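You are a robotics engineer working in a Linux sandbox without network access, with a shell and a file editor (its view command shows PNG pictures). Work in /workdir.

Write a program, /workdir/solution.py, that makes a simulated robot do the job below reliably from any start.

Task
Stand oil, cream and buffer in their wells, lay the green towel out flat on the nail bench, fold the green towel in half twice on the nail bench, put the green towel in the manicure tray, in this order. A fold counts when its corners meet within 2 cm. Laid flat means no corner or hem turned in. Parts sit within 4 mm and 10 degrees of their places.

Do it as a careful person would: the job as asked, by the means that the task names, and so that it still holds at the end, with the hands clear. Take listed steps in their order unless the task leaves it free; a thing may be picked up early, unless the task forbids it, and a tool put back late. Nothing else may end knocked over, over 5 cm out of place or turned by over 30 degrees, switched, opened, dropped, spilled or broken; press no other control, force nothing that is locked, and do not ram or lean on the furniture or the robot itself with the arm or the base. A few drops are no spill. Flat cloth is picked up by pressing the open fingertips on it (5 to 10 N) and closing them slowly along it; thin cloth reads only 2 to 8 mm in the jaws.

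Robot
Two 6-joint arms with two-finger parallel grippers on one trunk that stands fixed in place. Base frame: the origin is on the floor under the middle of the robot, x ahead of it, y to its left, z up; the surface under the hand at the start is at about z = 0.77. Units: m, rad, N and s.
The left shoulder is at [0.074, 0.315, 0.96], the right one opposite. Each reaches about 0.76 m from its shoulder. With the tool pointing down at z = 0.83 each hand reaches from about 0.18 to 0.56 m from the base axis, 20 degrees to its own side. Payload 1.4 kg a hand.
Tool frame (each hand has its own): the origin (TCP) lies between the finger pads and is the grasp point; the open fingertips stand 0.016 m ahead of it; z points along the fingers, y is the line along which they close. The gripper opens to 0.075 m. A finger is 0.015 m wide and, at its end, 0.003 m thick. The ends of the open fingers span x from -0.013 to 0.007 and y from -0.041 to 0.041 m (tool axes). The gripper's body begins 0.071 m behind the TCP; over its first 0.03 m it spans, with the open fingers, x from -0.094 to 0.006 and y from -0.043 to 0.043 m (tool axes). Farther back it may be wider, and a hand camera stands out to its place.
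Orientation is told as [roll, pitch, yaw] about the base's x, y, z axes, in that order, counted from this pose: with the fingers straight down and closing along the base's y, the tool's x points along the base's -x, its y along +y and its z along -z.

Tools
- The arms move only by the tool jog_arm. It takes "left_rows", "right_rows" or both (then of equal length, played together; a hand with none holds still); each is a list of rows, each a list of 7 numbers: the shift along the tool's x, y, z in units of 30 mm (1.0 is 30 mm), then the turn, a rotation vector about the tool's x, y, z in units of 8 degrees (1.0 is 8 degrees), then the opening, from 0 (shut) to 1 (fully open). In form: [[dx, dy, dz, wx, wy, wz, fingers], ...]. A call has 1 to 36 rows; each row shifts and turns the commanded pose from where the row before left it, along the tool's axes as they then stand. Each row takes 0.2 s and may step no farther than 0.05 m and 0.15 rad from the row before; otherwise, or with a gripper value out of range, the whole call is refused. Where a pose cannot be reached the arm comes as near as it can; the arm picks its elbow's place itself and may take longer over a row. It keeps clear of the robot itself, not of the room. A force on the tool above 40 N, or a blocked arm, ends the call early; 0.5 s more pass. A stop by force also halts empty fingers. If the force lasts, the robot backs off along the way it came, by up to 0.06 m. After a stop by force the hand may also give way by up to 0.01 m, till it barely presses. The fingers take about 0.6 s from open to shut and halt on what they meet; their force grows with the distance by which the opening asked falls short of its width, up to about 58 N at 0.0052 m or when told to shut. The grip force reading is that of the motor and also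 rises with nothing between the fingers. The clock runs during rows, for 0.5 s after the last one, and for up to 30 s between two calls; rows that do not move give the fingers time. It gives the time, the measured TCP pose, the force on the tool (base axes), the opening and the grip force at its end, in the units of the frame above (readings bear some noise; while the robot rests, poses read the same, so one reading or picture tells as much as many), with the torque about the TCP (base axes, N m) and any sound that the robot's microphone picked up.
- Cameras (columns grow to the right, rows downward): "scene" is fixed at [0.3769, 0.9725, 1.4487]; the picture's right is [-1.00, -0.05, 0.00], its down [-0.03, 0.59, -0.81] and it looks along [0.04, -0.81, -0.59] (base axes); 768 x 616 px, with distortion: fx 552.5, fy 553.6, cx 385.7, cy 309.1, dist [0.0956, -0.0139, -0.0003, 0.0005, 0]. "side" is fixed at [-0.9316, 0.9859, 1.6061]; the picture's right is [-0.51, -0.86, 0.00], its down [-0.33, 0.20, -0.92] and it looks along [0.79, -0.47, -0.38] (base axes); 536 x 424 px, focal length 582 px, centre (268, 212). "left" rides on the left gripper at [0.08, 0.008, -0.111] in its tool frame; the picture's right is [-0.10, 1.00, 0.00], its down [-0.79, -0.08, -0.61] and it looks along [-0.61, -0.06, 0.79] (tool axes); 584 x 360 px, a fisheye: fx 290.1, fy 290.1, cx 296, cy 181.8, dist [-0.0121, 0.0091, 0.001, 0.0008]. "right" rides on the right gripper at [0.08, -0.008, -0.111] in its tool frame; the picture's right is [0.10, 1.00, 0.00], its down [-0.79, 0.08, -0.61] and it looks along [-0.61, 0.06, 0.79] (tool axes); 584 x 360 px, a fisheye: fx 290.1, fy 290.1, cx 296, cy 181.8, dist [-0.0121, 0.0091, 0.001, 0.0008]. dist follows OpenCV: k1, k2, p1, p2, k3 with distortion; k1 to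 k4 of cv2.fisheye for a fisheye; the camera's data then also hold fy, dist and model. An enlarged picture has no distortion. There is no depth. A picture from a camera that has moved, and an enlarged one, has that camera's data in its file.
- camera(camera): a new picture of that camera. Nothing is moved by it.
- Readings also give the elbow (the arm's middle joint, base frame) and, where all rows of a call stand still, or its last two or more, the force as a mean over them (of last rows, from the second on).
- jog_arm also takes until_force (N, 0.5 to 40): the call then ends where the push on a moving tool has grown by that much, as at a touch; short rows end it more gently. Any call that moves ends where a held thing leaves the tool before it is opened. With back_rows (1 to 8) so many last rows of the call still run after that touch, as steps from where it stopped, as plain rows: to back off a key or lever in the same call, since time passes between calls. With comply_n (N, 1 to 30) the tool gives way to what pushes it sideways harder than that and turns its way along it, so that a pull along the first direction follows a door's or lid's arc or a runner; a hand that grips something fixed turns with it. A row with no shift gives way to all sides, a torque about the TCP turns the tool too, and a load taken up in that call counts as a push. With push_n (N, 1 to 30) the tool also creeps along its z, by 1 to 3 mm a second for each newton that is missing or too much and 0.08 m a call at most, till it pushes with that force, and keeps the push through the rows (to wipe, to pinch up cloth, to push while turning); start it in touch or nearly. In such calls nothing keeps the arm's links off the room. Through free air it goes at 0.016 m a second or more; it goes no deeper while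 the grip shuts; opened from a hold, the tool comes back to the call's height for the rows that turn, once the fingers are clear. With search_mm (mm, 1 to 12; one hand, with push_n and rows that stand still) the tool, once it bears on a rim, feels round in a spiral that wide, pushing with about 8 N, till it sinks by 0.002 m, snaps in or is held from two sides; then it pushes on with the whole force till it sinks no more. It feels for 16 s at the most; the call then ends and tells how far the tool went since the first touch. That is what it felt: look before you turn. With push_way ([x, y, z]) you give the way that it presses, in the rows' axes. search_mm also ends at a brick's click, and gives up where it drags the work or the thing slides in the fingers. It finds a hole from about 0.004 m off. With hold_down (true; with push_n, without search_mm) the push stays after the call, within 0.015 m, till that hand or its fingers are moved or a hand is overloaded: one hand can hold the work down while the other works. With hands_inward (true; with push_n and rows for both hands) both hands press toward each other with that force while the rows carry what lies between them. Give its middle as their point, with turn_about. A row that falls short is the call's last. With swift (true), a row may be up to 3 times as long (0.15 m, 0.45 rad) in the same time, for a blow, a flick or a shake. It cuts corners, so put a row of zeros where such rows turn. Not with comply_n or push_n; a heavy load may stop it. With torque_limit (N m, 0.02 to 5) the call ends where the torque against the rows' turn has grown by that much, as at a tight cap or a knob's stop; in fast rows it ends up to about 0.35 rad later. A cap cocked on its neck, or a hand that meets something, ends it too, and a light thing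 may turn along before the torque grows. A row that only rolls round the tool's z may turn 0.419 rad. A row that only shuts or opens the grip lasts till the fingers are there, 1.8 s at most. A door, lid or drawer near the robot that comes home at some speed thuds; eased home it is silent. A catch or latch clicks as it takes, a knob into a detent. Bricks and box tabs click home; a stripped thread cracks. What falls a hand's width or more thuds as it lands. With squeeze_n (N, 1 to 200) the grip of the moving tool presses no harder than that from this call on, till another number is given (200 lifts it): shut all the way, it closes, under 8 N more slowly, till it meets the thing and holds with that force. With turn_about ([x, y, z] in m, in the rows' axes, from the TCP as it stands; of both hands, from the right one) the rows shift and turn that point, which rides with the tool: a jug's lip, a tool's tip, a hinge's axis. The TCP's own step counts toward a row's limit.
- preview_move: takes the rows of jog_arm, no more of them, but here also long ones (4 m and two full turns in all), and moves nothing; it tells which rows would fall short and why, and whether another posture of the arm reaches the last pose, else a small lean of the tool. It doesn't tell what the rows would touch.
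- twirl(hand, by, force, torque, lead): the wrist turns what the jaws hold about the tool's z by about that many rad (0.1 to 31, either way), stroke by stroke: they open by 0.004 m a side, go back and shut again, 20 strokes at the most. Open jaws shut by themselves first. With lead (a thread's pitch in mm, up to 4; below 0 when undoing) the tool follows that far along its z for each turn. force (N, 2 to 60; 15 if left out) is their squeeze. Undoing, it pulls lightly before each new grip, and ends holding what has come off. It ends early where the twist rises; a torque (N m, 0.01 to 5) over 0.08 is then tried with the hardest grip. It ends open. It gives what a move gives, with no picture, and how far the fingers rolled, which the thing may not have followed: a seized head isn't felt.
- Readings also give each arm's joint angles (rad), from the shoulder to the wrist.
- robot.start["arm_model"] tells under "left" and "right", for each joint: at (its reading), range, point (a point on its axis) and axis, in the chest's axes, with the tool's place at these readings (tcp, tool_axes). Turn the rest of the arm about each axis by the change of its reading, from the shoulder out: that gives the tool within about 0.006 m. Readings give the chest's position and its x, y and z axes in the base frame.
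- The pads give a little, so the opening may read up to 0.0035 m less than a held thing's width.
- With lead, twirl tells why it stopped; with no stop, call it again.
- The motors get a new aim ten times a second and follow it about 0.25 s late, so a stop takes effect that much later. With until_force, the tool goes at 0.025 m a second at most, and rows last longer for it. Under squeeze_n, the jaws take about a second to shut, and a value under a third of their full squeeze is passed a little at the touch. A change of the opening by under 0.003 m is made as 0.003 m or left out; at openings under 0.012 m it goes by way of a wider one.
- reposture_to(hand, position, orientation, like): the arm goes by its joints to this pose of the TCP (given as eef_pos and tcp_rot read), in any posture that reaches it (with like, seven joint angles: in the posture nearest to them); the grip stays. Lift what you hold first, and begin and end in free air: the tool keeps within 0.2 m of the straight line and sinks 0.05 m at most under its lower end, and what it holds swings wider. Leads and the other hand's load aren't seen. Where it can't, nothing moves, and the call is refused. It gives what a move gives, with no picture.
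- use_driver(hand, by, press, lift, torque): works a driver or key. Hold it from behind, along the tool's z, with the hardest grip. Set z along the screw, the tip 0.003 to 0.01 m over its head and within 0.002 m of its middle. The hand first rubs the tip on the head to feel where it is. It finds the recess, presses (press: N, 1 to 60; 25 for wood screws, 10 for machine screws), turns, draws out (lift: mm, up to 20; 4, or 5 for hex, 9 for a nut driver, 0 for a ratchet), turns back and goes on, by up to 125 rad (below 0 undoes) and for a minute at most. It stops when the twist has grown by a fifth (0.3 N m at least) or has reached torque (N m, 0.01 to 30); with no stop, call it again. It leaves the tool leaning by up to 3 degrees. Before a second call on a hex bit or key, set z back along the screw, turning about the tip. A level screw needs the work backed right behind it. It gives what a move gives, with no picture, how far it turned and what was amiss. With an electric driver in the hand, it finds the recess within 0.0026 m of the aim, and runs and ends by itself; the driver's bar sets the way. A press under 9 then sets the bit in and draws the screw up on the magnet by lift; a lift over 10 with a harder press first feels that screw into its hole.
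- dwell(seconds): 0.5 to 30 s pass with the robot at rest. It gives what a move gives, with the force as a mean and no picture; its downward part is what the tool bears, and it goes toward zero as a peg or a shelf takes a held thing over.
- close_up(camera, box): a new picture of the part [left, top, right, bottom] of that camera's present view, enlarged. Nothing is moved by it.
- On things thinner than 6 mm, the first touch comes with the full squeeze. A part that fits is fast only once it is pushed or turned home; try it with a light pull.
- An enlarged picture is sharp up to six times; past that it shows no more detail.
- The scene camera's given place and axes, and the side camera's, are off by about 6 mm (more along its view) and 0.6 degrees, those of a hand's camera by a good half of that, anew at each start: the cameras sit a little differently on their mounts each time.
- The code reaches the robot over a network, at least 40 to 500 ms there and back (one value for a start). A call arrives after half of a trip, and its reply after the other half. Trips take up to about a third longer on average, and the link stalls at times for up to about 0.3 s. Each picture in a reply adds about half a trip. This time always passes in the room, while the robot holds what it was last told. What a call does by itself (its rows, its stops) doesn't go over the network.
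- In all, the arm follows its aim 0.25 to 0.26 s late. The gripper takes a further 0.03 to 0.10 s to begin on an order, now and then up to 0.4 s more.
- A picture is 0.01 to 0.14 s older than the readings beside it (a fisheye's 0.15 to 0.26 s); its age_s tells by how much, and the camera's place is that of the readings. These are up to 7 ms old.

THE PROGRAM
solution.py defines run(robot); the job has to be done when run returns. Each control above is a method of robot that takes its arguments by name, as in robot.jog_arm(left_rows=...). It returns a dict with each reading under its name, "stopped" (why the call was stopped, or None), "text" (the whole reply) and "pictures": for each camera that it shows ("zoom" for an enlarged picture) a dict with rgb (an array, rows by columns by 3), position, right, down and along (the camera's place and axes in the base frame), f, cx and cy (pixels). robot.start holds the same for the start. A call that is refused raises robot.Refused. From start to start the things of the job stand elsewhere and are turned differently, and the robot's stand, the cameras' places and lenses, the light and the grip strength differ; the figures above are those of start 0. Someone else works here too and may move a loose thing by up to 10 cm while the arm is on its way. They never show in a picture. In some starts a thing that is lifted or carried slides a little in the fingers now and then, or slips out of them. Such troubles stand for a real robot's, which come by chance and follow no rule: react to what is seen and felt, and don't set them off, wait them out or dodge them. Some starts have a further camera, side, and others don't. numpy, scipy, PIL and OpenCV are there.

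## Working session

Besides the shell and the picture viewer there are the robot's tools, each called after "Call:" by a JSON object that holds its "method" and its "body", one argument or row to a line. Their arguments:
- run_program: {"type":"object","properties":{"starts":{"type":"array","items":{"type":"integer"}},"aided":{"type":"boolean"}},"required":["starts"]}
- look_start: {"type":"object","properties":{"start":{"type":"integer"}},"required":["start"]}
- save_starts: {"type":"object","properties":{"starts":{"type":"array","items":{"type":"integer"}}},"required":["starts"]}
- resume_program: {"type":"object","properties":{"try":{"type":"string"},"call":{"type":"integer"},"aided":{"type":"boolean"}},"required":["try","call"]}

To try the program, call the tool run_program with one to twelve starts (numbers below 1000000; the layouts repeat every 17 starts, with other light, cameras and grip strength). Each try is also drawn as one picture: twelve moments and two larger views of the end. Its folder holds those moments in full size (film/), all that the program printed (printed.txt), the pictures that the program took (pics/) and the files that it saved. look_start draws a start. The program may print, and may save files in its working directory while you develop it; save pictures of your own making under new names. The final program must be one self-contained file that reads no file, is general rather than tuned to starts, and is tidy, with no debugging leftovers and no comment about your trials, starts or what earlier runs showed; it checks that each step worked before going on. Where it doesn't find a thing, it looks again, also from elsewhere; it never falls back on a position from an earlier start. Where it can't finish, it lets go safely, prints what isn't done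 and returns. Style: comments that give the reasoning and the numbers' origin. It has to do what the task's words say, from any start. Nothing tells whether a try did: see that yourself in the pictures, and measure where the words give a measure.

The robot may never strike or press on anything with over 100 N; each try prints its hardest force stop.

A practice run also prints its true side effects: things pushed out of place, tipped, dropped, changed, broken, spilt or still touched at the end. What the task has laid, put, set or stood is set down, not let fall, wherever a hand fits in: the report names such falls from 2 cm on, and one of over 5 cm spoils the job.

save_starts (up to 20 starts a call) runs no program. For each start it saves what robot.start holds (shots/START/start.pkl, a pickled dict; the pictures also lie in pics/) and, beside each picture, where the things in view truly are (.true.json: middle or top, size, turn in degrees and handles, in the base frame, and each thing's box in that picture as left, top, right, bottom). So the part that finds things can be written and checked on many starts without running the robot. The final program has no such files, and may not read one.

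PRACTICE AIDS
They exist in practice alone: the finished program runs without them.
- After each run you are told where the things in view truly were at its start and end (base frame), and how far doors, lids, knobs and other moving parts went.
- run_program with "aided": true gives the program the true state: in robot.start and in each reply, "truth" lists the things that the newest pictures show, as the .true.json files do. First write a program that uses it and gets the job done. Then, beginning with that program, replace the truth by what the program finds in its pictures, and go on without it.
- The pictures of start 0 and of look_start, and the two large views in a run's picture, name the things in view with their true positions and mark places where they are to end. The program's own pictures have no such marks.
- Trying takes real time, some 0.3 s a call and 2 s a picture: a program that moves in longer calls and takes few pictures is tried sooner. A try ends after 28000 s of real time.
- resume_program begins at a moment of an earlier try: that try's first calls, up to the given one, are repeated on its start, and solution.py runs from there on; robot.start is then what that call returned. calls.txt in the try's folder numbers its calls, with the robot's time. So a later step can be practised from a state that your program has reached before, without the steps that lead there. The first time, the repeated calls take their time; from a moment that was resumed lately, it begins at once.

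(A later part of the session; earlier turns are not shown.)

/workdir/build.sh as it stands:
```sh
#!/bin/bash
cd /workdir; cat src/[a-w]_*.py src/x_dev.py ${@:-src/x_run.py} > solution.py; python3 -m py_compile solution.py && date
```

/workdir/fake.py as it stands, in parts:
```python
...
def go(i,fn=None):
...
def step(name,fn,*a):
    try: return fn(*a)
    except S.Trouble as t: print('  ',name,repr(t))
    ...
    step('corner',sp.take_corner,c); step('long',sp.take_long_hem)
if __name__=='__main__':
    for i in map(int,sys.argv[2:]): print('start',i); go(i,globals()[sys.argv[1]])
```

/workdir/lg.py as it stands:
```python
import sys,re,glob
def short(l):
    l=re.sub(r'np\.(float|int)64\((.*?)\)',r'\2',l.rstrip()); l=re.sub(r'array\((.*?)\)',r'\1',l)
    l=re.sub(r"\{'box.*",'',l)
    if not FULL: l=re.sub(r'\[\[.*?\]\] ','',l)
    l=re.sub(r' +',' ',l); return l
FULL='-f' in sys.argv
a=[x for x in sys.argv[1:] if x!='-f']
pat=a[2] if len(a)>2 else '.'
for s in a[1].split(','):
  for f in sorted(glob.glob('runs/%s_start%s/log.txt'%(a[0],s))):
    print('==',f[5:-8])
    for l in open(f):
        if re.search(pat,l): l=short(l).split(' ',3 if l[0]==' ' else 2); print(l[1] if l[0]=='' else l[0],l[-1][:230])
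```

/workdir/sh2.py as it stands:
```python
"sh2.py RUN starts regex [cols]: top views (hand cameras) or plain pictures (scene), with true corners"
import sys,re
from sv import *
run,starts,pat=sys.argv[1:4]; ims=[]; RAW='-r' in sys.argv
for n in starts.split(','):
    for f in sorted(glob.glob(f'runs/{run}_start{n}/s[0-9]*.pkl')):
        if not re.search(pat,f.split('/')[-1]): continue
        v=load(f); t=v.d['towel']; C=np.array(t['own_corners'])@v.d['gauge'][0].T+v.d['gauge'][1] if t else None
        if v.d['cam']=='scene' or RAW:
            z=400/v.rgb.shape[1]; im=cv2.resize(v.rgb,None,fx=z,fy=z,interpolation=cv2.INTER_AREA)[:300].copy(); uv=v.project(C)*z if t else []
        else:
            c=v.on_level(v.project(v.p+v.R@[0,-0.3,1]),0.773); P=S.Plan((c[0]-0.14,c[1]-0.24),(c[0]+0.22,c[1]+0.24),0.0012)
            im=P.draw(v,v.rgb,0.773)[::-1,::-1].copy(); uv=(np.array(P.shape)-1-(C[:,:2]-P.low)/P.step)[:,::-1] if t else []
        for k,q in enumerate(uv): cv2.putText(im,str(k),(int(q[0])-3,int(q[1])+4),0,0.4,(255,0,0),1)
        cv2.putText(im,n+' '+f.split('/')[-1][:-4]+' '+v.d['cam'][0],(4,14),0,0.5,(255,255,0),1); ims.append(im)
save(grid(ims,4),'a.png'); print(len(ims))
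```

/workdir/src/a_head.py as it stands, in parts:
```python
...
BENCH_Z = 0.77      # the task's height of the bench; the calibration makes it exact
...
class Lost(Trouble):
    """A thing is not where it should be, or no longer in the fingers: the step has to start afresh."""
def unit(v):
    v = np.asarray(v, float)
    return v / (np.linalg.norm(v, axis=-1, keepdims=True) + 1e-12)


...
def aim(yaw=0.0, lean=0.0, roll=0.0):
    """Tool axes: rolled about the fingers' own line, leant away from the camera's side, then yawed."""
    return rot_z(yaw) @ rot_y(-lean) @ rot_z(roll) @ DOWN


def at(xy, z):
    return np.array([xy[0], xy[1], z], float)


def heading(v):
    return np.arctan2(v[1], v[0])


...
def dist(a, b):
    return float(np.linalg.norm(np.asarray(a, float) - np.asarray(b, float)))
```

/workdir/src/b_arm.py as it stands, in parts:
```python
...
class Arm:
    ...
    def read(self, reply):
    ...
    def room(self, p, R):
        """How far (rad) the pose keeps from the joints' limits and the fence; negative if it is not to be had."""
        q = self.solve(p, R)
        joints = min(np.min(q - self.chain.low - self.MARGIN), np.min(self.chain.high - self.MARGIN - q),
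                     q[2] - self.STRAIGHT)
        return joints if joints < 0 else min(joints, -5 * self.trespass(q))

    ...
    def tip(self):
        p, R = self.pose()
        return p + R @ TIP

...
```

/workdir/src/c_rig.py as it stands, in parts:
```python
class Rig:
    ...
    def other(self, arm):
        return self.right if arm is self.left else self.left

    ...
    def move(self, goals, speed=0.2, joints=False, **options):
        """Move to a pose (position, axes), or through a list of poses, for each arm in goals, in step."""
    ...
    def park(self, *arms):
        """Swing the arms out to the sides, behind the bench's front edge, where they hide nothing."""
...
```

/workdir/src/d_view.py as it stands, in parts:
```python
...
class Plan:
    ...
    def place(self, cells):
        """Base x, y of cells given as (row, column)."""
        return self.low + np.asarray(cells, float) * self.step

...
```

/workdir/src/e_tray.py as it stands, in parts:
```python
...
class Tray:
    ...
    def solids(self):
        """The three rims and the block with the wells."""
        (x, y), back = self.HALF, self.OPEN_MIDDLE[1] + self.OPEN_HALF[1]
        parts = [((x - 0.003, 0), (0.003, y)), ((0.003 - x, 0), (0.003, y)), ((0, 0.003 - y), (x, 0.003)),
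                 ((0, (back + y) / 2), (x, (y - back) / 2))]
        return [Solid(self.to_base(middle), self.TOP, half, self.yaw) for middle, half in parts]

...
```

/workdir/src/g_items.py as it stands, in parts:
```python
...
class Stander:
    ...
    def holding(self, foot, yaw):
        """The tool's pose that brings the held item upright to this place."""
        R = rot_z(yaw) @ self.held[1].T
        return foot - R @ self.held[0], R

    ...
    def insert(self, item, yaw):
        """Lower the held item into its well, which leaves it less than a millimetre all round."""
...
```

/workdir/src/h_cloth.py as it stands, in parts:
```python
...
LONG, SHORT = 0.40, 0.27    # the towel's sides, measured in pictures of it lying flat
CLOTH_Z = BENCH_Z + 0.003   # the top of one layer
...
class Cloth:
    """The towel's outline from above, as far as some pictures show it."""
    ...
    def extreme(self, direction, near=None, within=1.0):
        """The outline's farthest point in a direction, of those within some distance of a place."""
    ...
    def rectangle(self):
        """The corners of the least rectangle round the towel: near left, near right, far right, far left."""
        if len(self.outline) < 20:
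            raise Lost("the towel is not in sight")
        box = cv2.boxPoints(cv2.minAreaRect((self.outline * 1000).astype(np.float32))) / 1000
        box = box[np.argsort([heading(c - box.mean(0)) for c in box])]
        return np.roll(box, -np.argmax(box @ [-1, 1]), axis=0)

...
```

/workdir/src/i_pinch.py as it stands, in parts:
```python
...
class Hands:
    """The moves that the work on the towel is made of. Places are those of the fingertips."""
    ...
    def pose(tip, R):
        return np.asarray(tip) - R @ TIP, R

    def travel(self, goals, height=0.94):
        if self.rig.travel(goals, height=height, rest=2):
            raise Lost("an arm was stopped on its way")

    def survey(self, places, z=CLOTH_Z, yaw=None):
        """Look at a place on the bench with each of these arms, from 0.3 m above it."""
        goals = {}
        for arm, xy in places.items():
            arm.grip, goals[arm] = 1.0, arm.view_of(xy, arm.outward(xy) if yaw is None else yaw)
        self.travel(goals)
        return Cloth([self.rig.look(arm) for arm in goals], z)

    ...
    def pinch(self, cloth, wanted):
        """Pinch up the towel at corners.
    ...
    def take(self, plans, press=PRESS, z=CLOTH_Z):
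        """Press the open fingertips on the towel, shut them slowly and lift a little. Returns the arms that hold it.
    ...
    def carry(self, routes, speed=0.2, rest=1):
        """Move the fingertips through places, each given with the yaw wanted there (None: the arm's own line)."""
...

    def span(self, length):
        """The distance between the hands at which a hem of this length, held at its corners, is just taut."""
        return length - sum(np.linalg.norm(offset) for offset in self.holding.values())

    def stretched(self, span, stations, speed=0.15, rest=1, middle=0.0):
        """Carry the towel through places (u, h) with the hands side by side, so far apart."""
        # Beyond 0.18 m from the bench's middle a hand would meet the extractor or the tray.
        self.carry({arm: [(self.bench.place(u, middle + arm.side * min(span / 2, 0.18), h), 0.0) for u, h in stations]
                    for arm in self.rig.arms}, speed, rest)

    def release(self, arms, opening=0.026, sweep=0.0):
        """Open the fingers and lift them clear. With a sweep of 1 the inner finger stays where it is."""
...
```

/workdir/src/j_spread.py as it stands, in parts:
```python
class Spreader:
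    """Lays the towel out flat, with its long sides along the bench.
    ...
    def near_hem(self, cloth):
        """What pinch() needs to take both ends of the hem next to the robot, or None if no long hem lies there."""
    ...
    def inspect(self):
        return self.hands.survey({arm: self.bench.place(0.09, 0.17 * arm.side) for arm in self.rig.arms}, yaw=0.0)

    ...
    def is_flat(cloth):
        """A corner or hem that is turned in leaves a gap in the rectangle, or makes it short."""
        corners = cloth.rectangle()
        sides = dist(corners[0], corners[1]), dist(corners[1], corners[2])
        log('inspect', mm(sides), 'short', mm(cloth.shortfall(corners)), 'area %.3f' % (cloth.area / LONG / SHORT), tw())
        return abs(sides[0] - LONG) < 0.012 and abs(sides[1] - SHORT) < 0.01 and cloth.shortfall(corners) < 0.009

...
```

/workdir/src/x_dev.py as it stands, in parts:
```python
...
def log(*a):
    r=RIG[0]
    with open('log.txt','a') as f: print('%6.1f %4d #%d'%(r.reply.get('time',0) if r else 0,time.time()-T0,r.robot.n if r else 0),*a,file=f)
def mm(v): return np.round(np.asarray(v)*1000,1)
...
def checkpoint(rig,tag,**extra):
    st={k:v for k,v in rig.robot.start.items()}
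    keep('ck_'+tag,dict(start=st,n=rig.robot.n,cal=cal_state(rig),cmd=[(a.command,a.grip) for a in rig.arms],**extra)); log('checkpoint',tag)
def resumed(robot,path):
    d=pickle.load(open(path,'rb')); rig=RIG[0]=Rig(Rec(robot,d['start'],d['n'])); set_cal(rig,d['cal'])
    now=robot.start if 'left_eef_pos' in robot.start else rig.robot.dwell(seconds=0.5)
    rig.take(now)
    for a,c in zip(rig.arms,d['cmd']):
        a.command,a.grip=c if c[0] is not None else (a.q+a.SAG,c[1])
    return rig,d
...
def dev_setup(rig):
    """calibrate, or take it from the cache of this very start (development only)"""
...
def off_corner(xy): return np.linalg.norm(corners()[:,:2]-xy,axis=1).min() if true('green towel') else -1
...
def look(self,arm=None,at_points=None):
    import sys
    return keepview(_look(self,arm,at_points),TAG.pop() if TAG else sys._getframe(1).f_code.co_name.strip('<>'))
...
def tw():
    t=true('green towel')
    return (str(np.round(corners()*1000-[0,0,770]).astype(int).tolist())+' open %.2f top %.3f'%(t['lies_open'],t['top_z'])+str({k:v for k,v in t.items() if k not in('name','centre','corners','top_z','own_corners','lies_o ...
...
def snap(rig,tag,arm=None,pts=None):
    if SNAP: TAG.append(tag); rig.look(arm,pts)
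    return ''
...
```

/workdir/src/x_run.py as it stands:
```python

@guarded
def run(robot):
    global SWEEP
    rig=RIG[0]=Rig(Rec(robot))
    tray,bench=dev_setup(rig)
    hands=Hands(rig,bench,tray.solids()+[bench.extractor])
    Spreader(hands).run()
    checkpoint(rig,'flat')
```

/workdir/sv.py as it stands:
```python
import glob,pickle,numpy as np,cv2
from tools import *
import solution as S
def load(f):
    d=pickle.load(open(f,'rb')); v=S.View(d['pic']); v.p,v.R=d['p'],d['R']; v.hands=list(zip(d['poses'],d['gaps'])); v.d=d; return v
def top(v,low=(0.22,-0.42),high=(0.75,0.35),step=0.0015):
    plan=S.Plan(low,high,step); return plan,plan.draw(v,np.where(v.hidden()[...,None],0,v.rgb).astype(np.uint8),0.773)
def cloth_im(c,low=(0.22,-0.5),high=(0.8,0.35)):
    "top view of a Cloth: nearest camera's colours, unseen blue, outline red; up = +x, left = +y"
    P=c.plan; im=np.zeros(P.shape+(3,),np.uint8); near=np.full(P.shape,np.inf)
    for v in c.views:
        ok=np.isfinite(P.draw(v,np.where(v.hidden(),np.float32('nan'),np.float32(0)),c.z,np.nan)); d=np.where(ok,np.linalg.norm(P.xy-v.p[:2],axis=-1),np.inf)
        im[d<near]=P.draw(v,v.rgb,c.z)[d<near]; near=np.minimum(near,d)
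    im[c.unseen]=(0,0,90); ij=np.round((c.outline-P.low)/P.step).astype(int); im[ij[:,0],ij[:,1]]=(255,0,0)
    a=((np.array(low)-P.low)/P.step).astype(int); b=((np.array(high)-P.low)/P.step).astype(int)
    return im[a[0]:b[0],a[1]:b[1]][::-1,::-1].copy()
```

View /workdir/v/a.png

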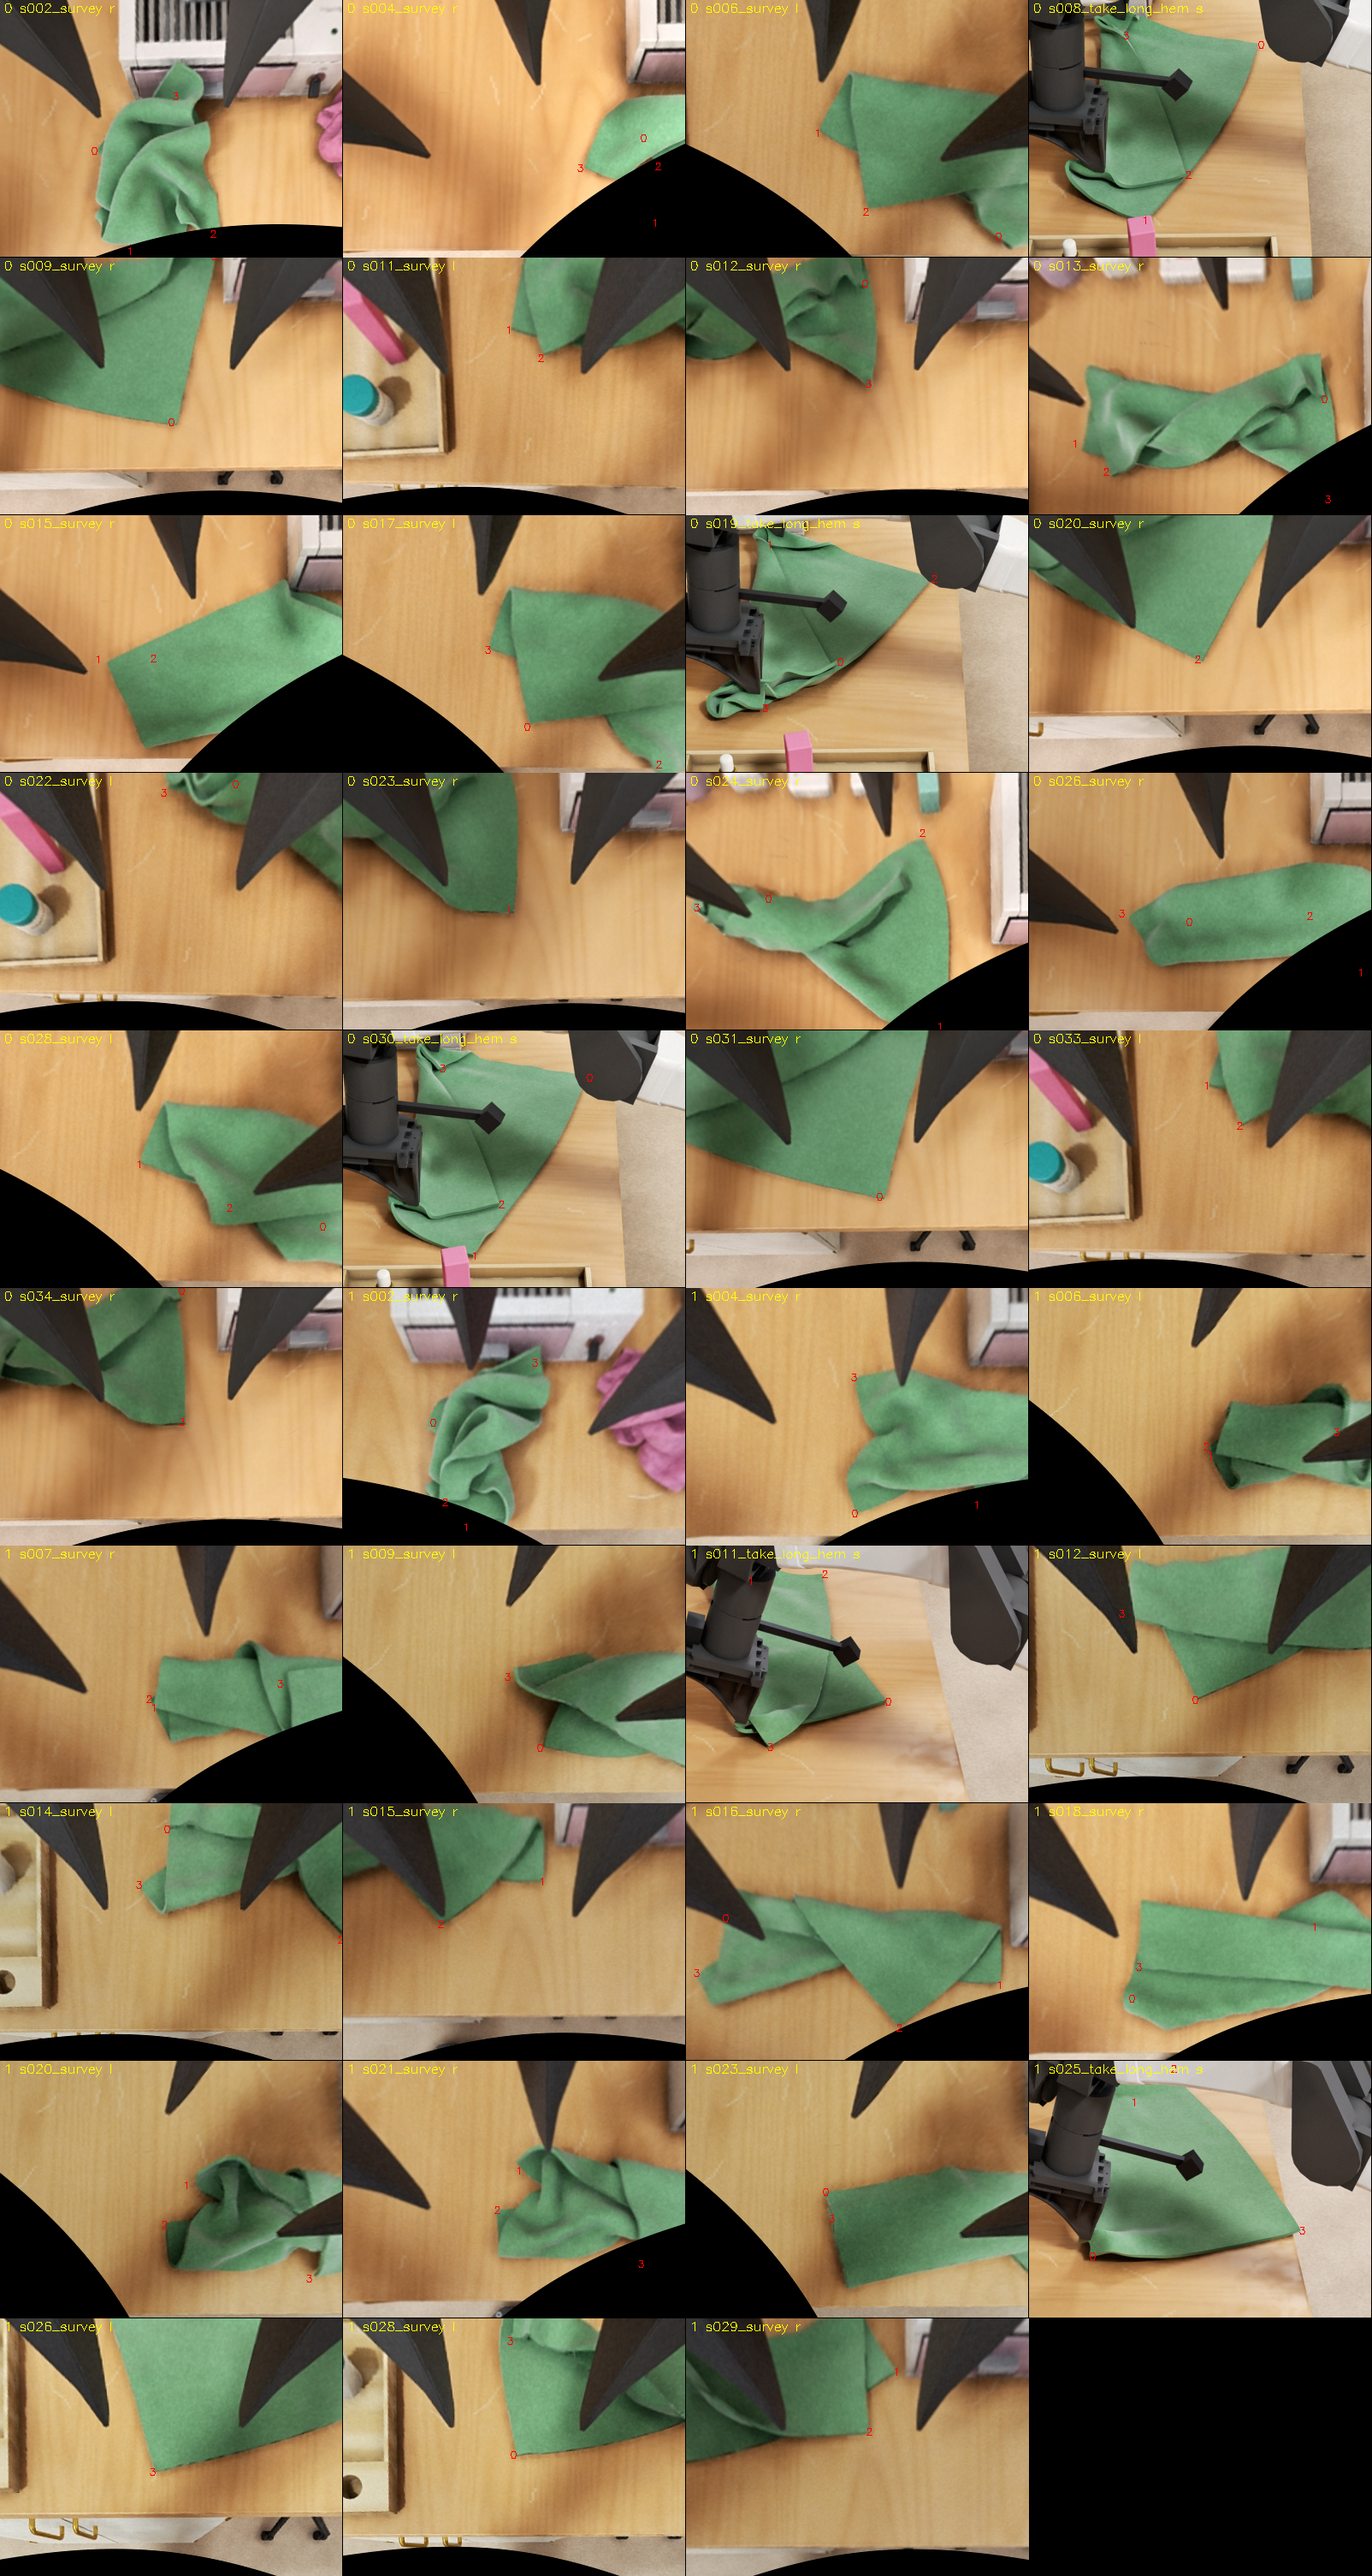

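```bash
cd /workdir
python3 lg.py 018 12 'corner|press|shut|down|inspect' -f | sed -n '/28[0-9]\.\|27[0-9]\.\|29[0-9]\./p' | cut -c1-200
cat > src/k_fold.py <<'E'


class Folder:
    """Folds the flat towel twice and puts it in the tray.

    Pinched cloth keeps its face up, so a pinched hem cannot be turned over like a page. Instead the towel is hung
    from the pinch, and the part that is to lie below is turned over by drawing it down onto the bench.
    """

    def __init__(self, spreader):
        self.spreader, self.hands, self.rig, self.bench = spreader, spreader.hands, spreader.rig, spreader.bench

    def first_fold(self, cloth):
        """Long hem onto long hem, with both hands."""
        hands, rig = self.hands, self.rig
        hands.pinch(cloth, self.spreader.near_hem(cloth))
        span = hands.span(LONG)
        hands.stretched(span, [(0.04, 0.12), (0.0, 0.25), (-0.04, 0.29)], rest=3)
        log(' hangs', tw())
        hands.stretched(span, [(-0.04, 0.255), (0.04, 0.19), (0.16, 0.09), (0.11, 0.06)], 0.12)
        log(' lower half', [mm(a.tip()) for a in rig.arms], tw())
        routes = {}
        for arm in rig.arms:
            corner = Cloth([rig.look(arm)]).extreme([-1, 0.5 * arm.side], arm.tip()[:2], 0.13)
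            log(' lower corner', mm(corner), mm(off_corner(corner)), mm(hands.holding[arm]))
            xy = corner + hands.holding[arm]
            routes[arm] = [(at(xy, BENCH_Z + 0.02), 0.0), (at(xy, BENCH_Z + 0.008), 0.0)]
        hands.carry(routes, 0.08)
        log(' down', [mm(a.tip() - routes[a][-1][0]) for a in rig.arms], tw())
        hands.release(rig.arms, hands.OPENING, 1.0)
        return self.spreader.inspect()

    def second_fold(self, cloth, opening=0.06, bias=0.0):
        """Pinch the strip at its middle, so that its halves hang side by side, and draw them down together."""
        hands, rig, arm = self.hands, self.rig, self.rig.left
        corners = cloth.rectangle()
        along = unit(corners[0] + corners[3] - corners[1] - corners[2])
        middle = corners.mean(0) + bias * along
        route = [at(middle + shift * along, BENCH_Z + h)
                 for shift, h in ((0, 0.03), (0, 0.15), (-0.04, 0.22), (-0.08, 0.22), (-0.08, 0.195), (0, 0.145), (0.135, 0.03), (0.14, 0.015))]
        R = hands.steady(arm, [at(middle, BENCH_Z)] + route, heading(along) - np.pi / 2)
        rig.park(rig.right)
        arm.grip = opening / 0.075
        hands.travel({arm: hands.pose(at(middle, BENCH_Z + 0.07), R)}, 0.9)
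        hands.take({arm: (middle, R, (0, 0))}, z=CLOTH_Z + 0.003)
        hands.holding[arm] = np.zeros(2)
        rig.move({arm: [hands.pose(tip, R) for tip in route[:4]]}, speed=0.12, rest=4)
        log(' hangs', mm(arm.gap), tw(), snap(rig, 'hang', None, [at(middle + [a, b], BENCH_Z + h) for a in (-0.12, 0.12) for b in (-0.2, 0.1) for h in (0, 0.26)]))
        rig.move({arm: [hands.pose(tip, R) for tip in route[4:]]}, speed=0.1)
        log(' down', mm(arm.tip()), tw(), snap(rig, 'down', None, [at(middle + [a, b], BENCH_Z + h) for a in (-0.12, 0.12) for b in (-0.1, 0.2) for h in (0, 0.06)]))
        hands.release([arm], 0.04)
        return hands.survey({arm: middle + 0.06 * along}, z=CLOTH_Z + 0.006, yaw=0.0)
E
python3 - <<'E'
s=open('src/i_pinch.py').read()
s=s.replace('''    def span(self, length):''','''    def steady(self, arm, tips, yaw):
        """The most upright axes with which the fingertips reach all these places, so that what they hold is not tilted."""
        for lean in np.arange(0, self.MOST_LEAN, 0.025):
            if min(arm.room(*self.pose(tip, aim(yaw, lean))) for tip in tips) > 0.02:
                return aim(yaw, lean)
        raise Lost("a place is out of the %s arm's reach" % arm.name)

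    def span(self, length):''')
open('src/i_pinch.py','w').write(s)
E
cat > src/x_f1.py <<'E'

def pairs(*ps):
    C=corners(); return [round(1000*dist(C[a,:2],C[b,:2])) for a,b in ps]
def resume_towel(robot,path):
    rig,d=resumed(robot,path); tray,bench=dev_setup(rig)
    hands=Hands(rig,bench,tray.solids()+[bench.extractor]); return rig,tray,bench,hands,Spreader(hands)
@guarded
def run(robot):
    global SNAP
    SNAP=True
    rig,tray,bench,hands,sp=resume_towel(robot,'/workdir/runs/018_start12/ck_laid3.pkl')
    fo=Folder(sp)
    cloth=sp.inspect()
    cloth=fo.first_fold(cloth); sp.is_flat(cloth); log('pairs',pairs((0,3),(1,2)))
    checkpoint(rig,'fold1')
    cloth=fo.second_fold(cloth); sp.is_flat(cloth); log('pairs',pairs((0,3),(1,2),(0,1),(2,3),(0,2),(1,3)))
    checkpoint(rig,'fold2')
E
./build.sh src/x_f1.py
cat >> fake.py <<'E'
E
python3 - <<'E'
s=open('/workdir/fake.py').read()
s=s.replace("if __name__","""def fold(f,h):
    sp=S.Spreader(h); fo=S.Folder(sp); c=step('insp',sp.inspect); step('f1',fo.first_fold,c)
    f.poly[[0,3],0]+=0.05; f.poly[[1,2],0]-=0.085; c=sp.inspect(); step('f2',fo.second_fold,c); print('  lean',np.degrees(max(np.arccos(-R[2,2]) for n,p,R,g in f.trace[-40:-25])))
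if __name__""")
open('/workdir/fake.py','w').write(s)
E
python3 fake.py fold 10 15 12; tail -5 runs/018_start12/calls.txt; sed -n 128,133p runs/018_start12/calls.txt | cut -c1-150
```

```text
265.4 #113 inspect [396.7 281. ] short 71.9 area 0.780 [[488, 257, 3], [378, -121, 3], [643, -113, 3], [648, 213, 9]] open 0.76 top 0.809
276.9 #120 press left [-0.4 -0.8 -0.4] [ 0.9 -0.5 8. ] lean 0 yaw -47 open 48
276.9 #120 press right [-1. 0.6 -2.9] [-0.4 0.2 9. ] lean 0 yaw -16 open 48
281.8 #122 shut left [-2.9 -5.2 -1. ] 4.2
281.8 #122 shut right [ 3.1 17.1 -2.9] 4.2
294.1 #125 down [[383.7, 178.9, 772.1], [ 379.5, -124.2, 769.9]] [[359, 194, 3], [377, -138, 3], [632, -164, 3], [630, 248, 3]] open 0.91 top 0.789
299.1 #130 inspect [425.7 272.6] short 11.8 area 0.980 [[359, 233, 3], [368, -171, 3], [632, -164, 3], [631, 248, 3]] open 0.98 top 0.780
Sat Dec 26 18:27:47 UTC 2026
start 10
   f2 Lost("a place is out of the left arm's reach")
  lean 1.0898261650655892
 clear (np.float64(0.01605780681026388), 'left', (np.float64(0.03), np.float64(0.17), np.float64(0.02))) time 31
start 15
   f2 Lost("a place is out of the left arm's reach")
  lean 0.14606616666775615
 clear (np.float64(0.023248069426437392), 'left', (np.float64(0.03), np.float64(0.17), np.float64(0.02))) time 31
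start 12
  lean 40.027826999678304
 clear (np.float64(0.021990202508276657), 'left', (np.float64(0.04), np.float64(0.17), np.float64(0.02))) time 64
144 326.8 s jog_arm
145 328.4 s jog_arm
146 331.3 s jog_arm
147 331.6 s camera
148 331.9 s camera
128 299.1 s jog_arm
129 299.3 s camera
130 299.6 s camera
131 302.1 s jog_arm
132 302.3 s camera
133 302.8 s camera
```

```bash
cd /workdir; cat > /tmp/t.py <<'E'
import sys; sys.path.insert(0,'/workdir')
from fake import *
def fn(f,h):
    B=h.bench; print(' edge %.3f m %.3f'%(B.edge,B.middle),end=' ')
    for arm in h.rig.arms:
        out=[]
        for u,v,z in ((0.14,0,0),(0.1,0.12*arm.side,0.22),(0.06,0.12*arm.side,0.22),(0.1,-0.1*arm.side,0.01),(0.1,0.,0.22)):
            l=[l for l in np.arange(0,1.5,0.025) if arm.room(*h.pose(B.place(u,v,z),S.aim(0,l)))>0.02]
            out.append((round(np.degrees(l[0])),round(np.degrees(l[-1]))) if l else None)
        print(arm.name,out,end=' ')
    f.trace=[('left',np.array([0,0,2.]),np.eye(3),0)]
for i in (10,15,12,3,1,0): go(i,fn)
E
python3 /tmp/t.py
```

```text
 edge 0.407 m -0.079 left [(36, 85), (29, 85), (21, 85), (56, 85), (47, 85)] right [(13, 83), (16, 85), (11, 85), (17, 85), (24, 85)]  clear (np.float64(0.9550000000000001), 'left', (np.float64(-0.41), np.float64(0.08), np.float64(1.23))) time 0
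 edge 0.257 m -0.122 left [(16, 85), (14, 85), (10, 85), (49, 85), (37, 85)] right [(0, 72), (0, 82), (0, 80), (0, 82), (4, 85)]  clear (np.float64(0.9550000000000001), 'left', (np.float64(-0.26), np.float64(0.12), np.float64(1.23))) time 0
 edge 0.357 m 0.027 left [(7, 85), (11, 85), (9, 85), (16, 85), (21, 85)] right [(16, 85), (16, 85), (11, 85), (30, 85), (30, 85)]  clear (np.float64(0.9550000000000001), 'left', (np.float64(-0.36), np.float64(-0.03), np.float64(1.23))) time 0
 edge 0.357 m -0.121 left [(36, 85), (26, 85), (20, 85), (63, 85), (50, 85)] right [(0, 77), (9, 85), (6, 85), (0, 83), (13, 85)]  clear (np.float64(0.9550000000000001), 'left', (np.float64(-0.36), np.float64(0.12), np.float64(1.23))) time 0
 edge 0.307 m -0.105 left [(21, 85), (17, 85), (13, 85), (47, 85), (39, 85)] right [(0, 74), (4, 85), (1, 83), (0, 83), (9, 85)]  clear (np.float64(0.9550000000000001), 'left', (np.float64(-0.31), np.float64(0.11), np.float64(1.23))) time 0
 edge 0.307 m 0.045 left [(0, 80), (6, 85), (3, 85), (1, 85), (14, 85)] right [(9, 85), (11, 85), (7, 85), (24, 85), (26, 85)]  clear (np.float64(0.9550000000000001), 'left', (np.float64(-0.31), np.float64(-0.04), np.float64(1.23))) time 0
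```

```bash
cd /workdir; python3 - <<'E'
s=open('src/k_fold.py').read()
a=s.index("        hands, rig, arm = self.hands, self.rig, self.rig.left"); b=s.index("        arm.grip = opening")
s=s[:a]+'''        hands, rig = self.hands, self.rig
        arm = rig.left if self.bench.middle > 0 else rig.right
        corners = cloth.rectangle()
        along = unit(corners[0] + corners[3] - corners[1] - corners[2])
        middle = corners.mean(0) + bias * along
        # It hangs on the arm's own side, where the hand can stay upright, and is drawn toward the other.
        line = np.array([min(middle[0], self.bench.edge + 0.11), middle[1]])
        route = [at(middle, BENCH_Z + 0.03), at(middle, BENCH_Z + 0.1)] + [
            at(line + shift * arm.side * along, BENCH_Z + h)
            for shift, h in ((0.07, 0.215), (0.11, 0.215), (0.11, 0.195), (0.03, 0.145), (-0.105, 0.03), (-0.11, 0.015))]
        R = hands.steady(arm, [at(middle, BENCH_Z)] + route, heading(along) - np.pi / 2)
        rig.park(rig.other(arm))
'''+s[b:]
s=s.replace("for b in (-0.2, 0.1) for h in (0, 0.26)","for b in (-0.2, 0.2) for h in (0, 0.26)").replace("for b in (-0.1, 0.2) for h in (0, 0.06)","for b in (-0.2, 0.2) for h in (0, 0.06)").replace("middle + 0.06 * along}","line - 0.03 * arm.side * along}")
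open('src/k_fold.py','w').write(s)
E
./build.sh src/x_f1.py; python3 fake.py fold 10 15 12
```

```text
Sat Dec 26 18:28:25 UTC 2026
start 10
  lean 21.654954576401725
 clear (np.float64(0.01605780681026388), 'left', (np.float64(0.03), np.float64(0.17), np.float64(0.02))) time 62
start 15
  lean 2.326077711346726
 clear (np.float64(0.023248069426437392), 'left', (np.float64(0.03), np.float64(0.17), np.float64(0.02))) time 62
start 12
  lean 20.087938042741516
 clear (np.float64(0.021990202508276657), 'left', (np.float64(0.04), np.float64(0.17), np.float64(0.02))) time 63
```

Call:
{"method": "resume_program", "body": {
  "try": "018_start12",
  "call": 130,
  "aided": true
}}

```text
start 12: the program ran to its end; ended at 370 s after 42 calls; force stops 0; side effects: none; picture: runs/019_start12/film.png
truly, at the start (base frame, m): manicure tray middle [0.517, 0.395, 0.781], turned -90.0 degrees; cuticle oil middle [0.457, 0.32, 0.817], turned -80.0 degrees; hand cream middle [0.472, 0.465, 0.799], turned -105.0 degrees; nail buffer middle [0.442, 0.39, 0.821], turned -78.0 degrees; green towel middle [0.471, -0.302, 0.796], its own corners [[0.513, -0.245, 0.773], [0.363, -0.262, 0.773], [0.385, -0.25, 0.81], [0.585, -0.409, 0.791]], 24% lying open; nail bench top [0.572, 0.065, 0.77], turned -90.0 degrees; manicure tray top [0.487, 0.395, 0.776], turned -90.0 degrees
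truly, at the end (base frame, m): manicure tray middle [0.517, 0.395, 0.781], turned -90.0 degrees; cuticle oil middle [0.457, 0.32, 0.817], turned -80.0 degrees; hand cream middle [0.472, 0.465, 0.799], turned -105.0 degrees; nail buffer middle [0.442, 0.39, 0.821], turned -78.0 degrees; green towel middle [0.453, -0.006, 0.783], its own corners [[0.36, 0.07, 0.786], [0.395, 0.048, 0.773], [0.374, 0.082, 0.773], [0.36, 0.093, 0.784]], 28% lying open; nail bench top [0.572, 0.065, 0.77], turned -90.0 degrees; manicure tray top [0.487, 0.395, 0.776], turned -90.0 degrees; pink t-shirt middle [0.509, -0.559, 0.803], its own corners (two of the hem, then the upper outer ends) [[0.5, -0.479, 0.771], [0.51, -0.551, 0.771], [0.409, -0.607, 0.771], [0.581, -0.503, 0.771]], the middle of its top edge [0.484, -0.644, 0.775], 20% lying open; blank swatch middle [0.452, -0.785, 0.777], turned -90.0 degrees
truly, parts that move: dust extractor switch turns from -18 (shut) to 18 (open) degrees: -18 at the start, -18 to -18 on the way, -18 at the end; dust extractor drawer slides from 0 (shut) to 160 (open) mm: -0 at the start, -0 to -0 on the way, -0 at the end; nail drill switch slides from 0 (shut) to 12 (open) mm: -0 at the start, -0 to -0 on the way, -0 at the end; make-up mirror switch turns from -18 (shut) to 18 (open) degrees: -18 at the start, -18 to -18 on the way, -18 at the end; nail cupboard right door turns from 0 (shut) to 100 (open) degrees: 0 at the start, 0 to 0 on the way, 0 at the end
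```

```bash
cd /workdir; python3 lg.py 019 12 . -f | cut -c1-200; python3 sh2.py 019 12 '.'
```

```text
== 019_start12
299.6 #130 cached
299.6 #130 bench edge -4.4 middle -37.0 mirror -3.9 gauge -0.1
301.1 #133 angle [360.8 233.2] 95 true off 1.4
301.1 #133 angle [ 368.3 -173.3] 90 true off 2.8
301.1 #133 near hem 406.6 [np.True_, np.True_]
304.3 #135 corner left [359.3 230.2] true off 3.2 pinch off [ 14. -29.] taken [ 14.4 -53. ]
304.3 #136 corner right [ 364.5 -169.5] true off 3.3 pinch off [ 4. 31.] taken [ 3.6 55. ]
312.6 #141 press left [ 0.5 -0.2 0.1] [-0.5 0.2 8.8] lean 0 yaw 1 open 48
312.6 #141 press right [-2.2 -1.1 -3. ] [-0.4 -2.5 11.5] lean 0 yaw 1 open 48
317.5 #144 shut left [ 0.2 -14.7 0. ] 4.2
317.5 #145 shut right [-2.5 14.5 -3.5] 3.9
319.9 #146 took [('left', 4.2), ('right', 3.9)] [[355, 190, 22], [368, -125, 10], [631, -166, 3], [626, 249, 3]] open 0.92 top 0.816
323.5 #147 hangs [[291, 180, 278], [314, -117, 278], [340, -156, 83], [299, 214, 90]] open 0.26 top 1.086
327.6 #148 lower half [[459.4, 174.9, 825.7], [ 461. , -118. , 826.4]] [[440, 182, 48], [463, -120, 43], [402, -181, 10], [372, 231, 12]] open 0.61 top 0.846
327.6 #149 lower corner [390. 231.] 17.6 [ 14.4 -53. ]
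327.6 #150 lower corner [ 401. -180.] 0.9 [ 3.6 55. ]
330.7 #151 down [[-1.4, -0.2, -0.6], [-1.8, -1.7, -2.4]] [[382, 186, 4], [414, -130, 6], [402, -181, 10], [370, 232, 13]] open 0.53 top 0.796
335.7 #156 inspect [423.8 156.9] short 15.7 area 0.565 [[385, 213, 9], [415, -141, 8], [402, -182, 11], [370, 230, 12]] open 0.54 top 0.795
335.7 #156 pairs [23, 43]
335.7 #156 checkpoint fold1
347.0 #160 press left [ 3.3 -2.2 5.2] [-1.1 0.6 8.1] lean 19 yaw 3 open 60
353.2 #163 shut left [10.2 -6.8 5.5] 8.4
355.1 #164 took [('left', 8.1)] [[379, 166, 10], [413, -120, 8], [397, -160, 10], [364, 180, 12]] open 0.45 top 0.841
359.1 #166 hangs 8.1 [[351, 143, 55], [384, 132, 43], [378, 125, 16], [358, 150, 19]] open 0.09 top 1.008
363.7 #168 down [468.5 -82.5 796.4] [[359, 71, 16], [394, 49, 3], [373, 83, 3], [359, 93, 14]] open 0.26 top 0.824
369.6 #172 inspect [235.3 163. ] short 19.4 area 0.315 [[359, 71, 16], [394, 49, 3], [373, 83, 3], [359, 94, 14]] open 0.28 top 0.808
369.6 #172 pairs [23, 40, 41, 18, 18, 57]
369.6 #172 checkpoint fold2
369.6 #172 end
14
```

View /workdir/v/a.png

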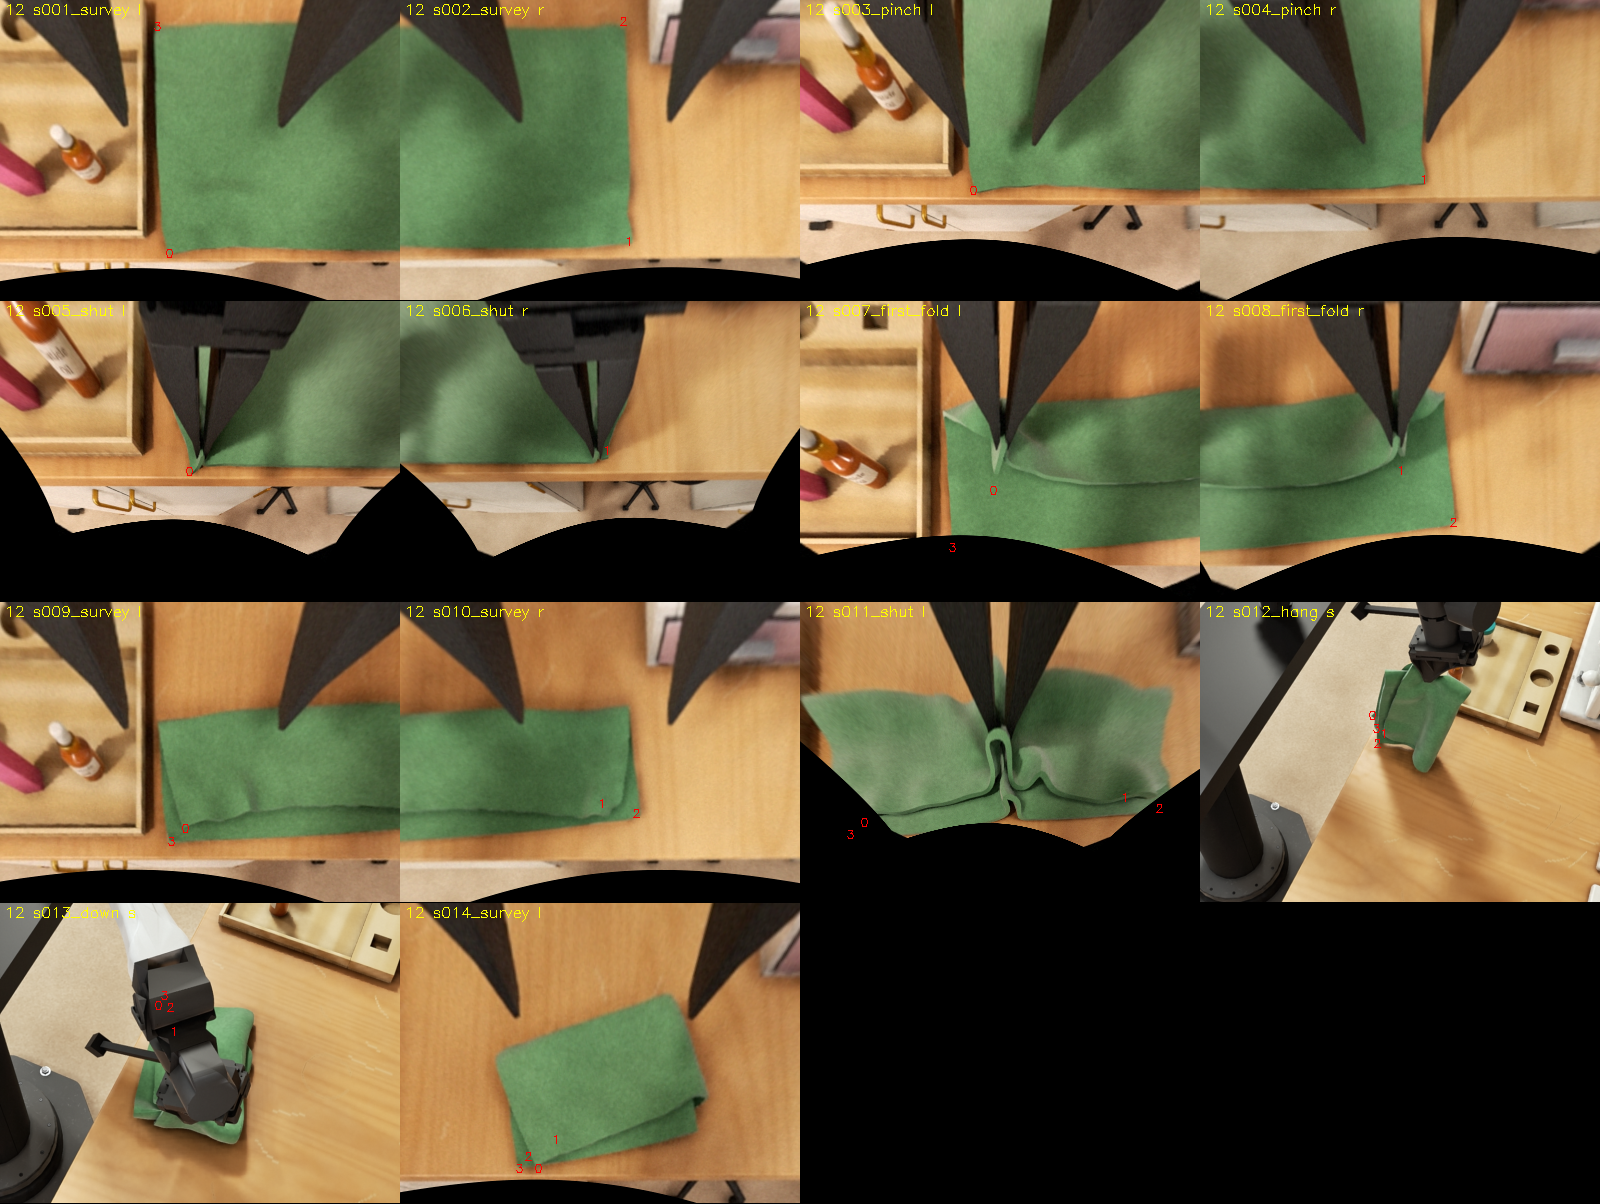

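```bash
cd /workdir; awk '{print $1,$2,$3,$4,$5}' runs/019_start12/log.txt | tr '\n' ';'; echo; echo; awk '{print $1,$2,$4}' runs/018_start12/log.txt | head -60 | tr '\n' ';'; echo; head -60 runs/018_start12/calls.txt | awk '{print $1,$2,$4}' | tr '\n' ';'; grep -n "def __init__" -A25 src/d_view.py | sed -n 1,120p
```

```text
299.6 1234 #130 cached ;299.6 1234 #130 bench edge;301.1 1247 #133 angle [360.8;301.1 1247 #133 angle [;301.1 1247 #133 near hem;304.3 1254 #135 corner left;304.3 1259 #136 corner right;312.6 1280 #141 press left;312.6 1280 #141 press right;317.5 1317 #144 shut left;317.5 1321 #145 shut right;319.9 1336 #146 took [('left',;323.5 1362 #147 hangs [[291,;327.6 1391 #148 lower half;327.6 1395 #149 lower corner;327.6 1401 #150 lower corner;330.7 1417 #151 down [array([-1.4,;335.7 1447 #156 inspect [423.8;335.7 1447 #156 pairs [23,;335.7 1447 #156 checkpoint fold1;347.0 1476 #160 press left;353.2 1527 #163 shut left;355.1 1536 #164 took [('left',;359.1 1566 #166 hangs 8.1;363.7 1593 #168 down [468.5;369.6 1618 #172 inspect [235.3;369.6 1618 #172 pairs [23,;369.6 1618 #172 checkpoint fold2;369.6 1618 #172 end ;

0.0 0 cached;0.0 0 bench;5.1 23 angle;5.1 23 angle;5.1 23 near;17.7 109 press;26.8 226 shut;28.4 245 took;34.5 303 hung;39.1 342 dragged;58.0 452 corner;64.5 482 press;68.6 529 shut;70.1 546 took;76.2 604 hung;80.8 650 dragged;85.7 701 length;89.8 740 corner;95.3 778 press;104.1 860 shut;105.5 873 took;109.4 909 hangs;113.5 944 laid;121.8 1024 apex;121.8 1024 angle;125.2 1056 corner;131.8 1105 press;136.4 1141 shut;137.9 1151 took;142.1 1182 hangs;146.5 1223 laid;158.1 1307 inspect;158.1 1307 checkpoint;158.1 1307 angle;158.1 1307 angle;158.1 1307 near;158.1 1307 angle;158.1 1307 angle;163.0 1316 LOST;167.1 1329 angle;167.1 1329 angle;167.1 1329 near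;167.1 1329 angle;167.1 1329 angle;167.1 1329 angle;175.5 1360 corner;182.1 1383 press;186.8 1421 shut;188.2 1434 took;192.5 1468 hung;197.1 1496 dragged;202.2 1531 length;206.7 1558 corner;213.3 1593 press;218.0 1634 shut;219.4 1645 took;223.3 1675 hangs;227.3 1705 laid;235.9 1767 apex;235.9 1767 angle;
1 5.1 jog_arm;2 5.3 close_up;3 8.9 jog_arm;4 9.1 camera;5 11.0 jog_arm;6 11.2 camera;7 13.3 jog_arm;8 14.4 jog_arm;9 15.6 jog_arm;10 17.7 jog_arm;11 21.1 jog_arm;12 26.8 jog_arm;13 28.4 jog_arm;14 34.5 jog_arm;15 39.1 jog_arm;16 50.7 jog_arm;17 52.2 jog_arm;18 55.0 jog_arm;19 55.3 camera;20 58.0 jog_arm;21 58.3 camera;22 60.1 jog_arm;23 61.2 jog_arm;24 62.4 jog_arm;25 64.5 jog_arm;26 67.6 jog_arm;27 68.6 jog_arm;28 70.1 jog_arm;29 76.2 jog_arm;30 80.8 jog_arm;31 85.7 jog_arm;32 86.0 camera;33 87.3 jog_arm;34 89.8 jog_arm;35 90.0 camera;36 92.0 jog_arm;37 93.1 jog_arm;38 95.3 jog_arm;39 98.4 jog_arm;40 104.1 jog_arm;41 105.5 jog_arm;42 109.4 jog_arm;43 113.5 jog_arm;44 113.7 close_up;45 115.4 jog_arm;46 117.4 jog_arm;47 118.9 jog_arm;48 121.8 jog_arm;49 122.1 camera;50 125.2 jog_arm;51 125.4 camera;52 127.4 jog_arm;53 128.5 jog_arm;54 130.6 jog_arm;55 131.8 jog_arm;56 135.5 jog_arm;57 136.4 jog_arm;58 137.9 jog_arm;59 142.1 jog_arm;60 146.5 jog_arm;7:    def __init__(self, picture):
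8-        self.picture, self.rgb = picture, picture["rgb"]
9-        self.p = np.array(picture["position"], float)
10-        self.R = Rotation.from_matrix(np.array([picture[k] for k in ("right", "down", "along")]).T).as_matrix()
11-        self.f = np.array([picture["f"], picture.get("fy", picture["f"])])
12-        self.c = np.array([picture["cx"], picture["cy"]])
13-        self.model, self.k = picture.get("model"), picture.get("dist")
14-
15-    def copy(self):
16-        return View(self.picture)
17-
18-    def pixels(self, c):
19-        """Pixels of points given in the camera's own axes."""
20-        k = self.k
21-        if self.model == "fisheye":
22-            r = np.hypot(c[..., 0], c[..., 1]) + 1e-12
23-            t = np.arctan2(r, c[..., 2])
24-            t2 = t * t
25-            xy = c[..., :2] * (t * (1 + t2 * (k[0] + t2 * (k[1] + t2 * (k[2] + t2 * k[3])))) / r)[..., None]
26-        else:
27-            xy = c[..., :2] / np.maximum(c[..., 2:], 1e-6)
28-            if self.model == "radial":
29-                x, y = xy[..., 0], xy[..., 1]
30-                r2 = np.minimum(x * x + y * y, 2.0)
31-                g = 1 + r2 * (k[0] + r2 * (k[1] + r2 * k[4]))
32-                xy = np.stack([x * g + 2 * k[2] * x * y + k[3] * (r2 + 2 * x * x),
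--
97:    def __init__(self, low, high, step):
98-        self.low, self.step = np.array(low, float), step
99-        self.xy = np.stack(np.meshgrid(np.arange(low[0], high[0], step), np.arange(low[1], high[1], step),
100-                                       indexing="ij"), -1)
101-        self.shape = self.xy.shape[:2]
102-
103-    def points(self, z):
104-        return np.concatenate([self.xy, np.full(self.shape + (1,), z)], -1)
105-
106-    def draw(self, view, image, z, outside=0.0):
107-        return sample(image, view.project(self.points(z)), outside)
108-
109-    def place(self, cells):
110-        """Base x, y of cells given as (row, column)."""
111-        return self.low + np.asarray(cells, float) * self.step
112-
113-    def value(self, image, xy, outside=0.0):
114-        return sample(image.astype(np.float32), ((np.asarray(xy)[..., :2] - self.low) / self.step)[..., ::-1], outside)
115-
```

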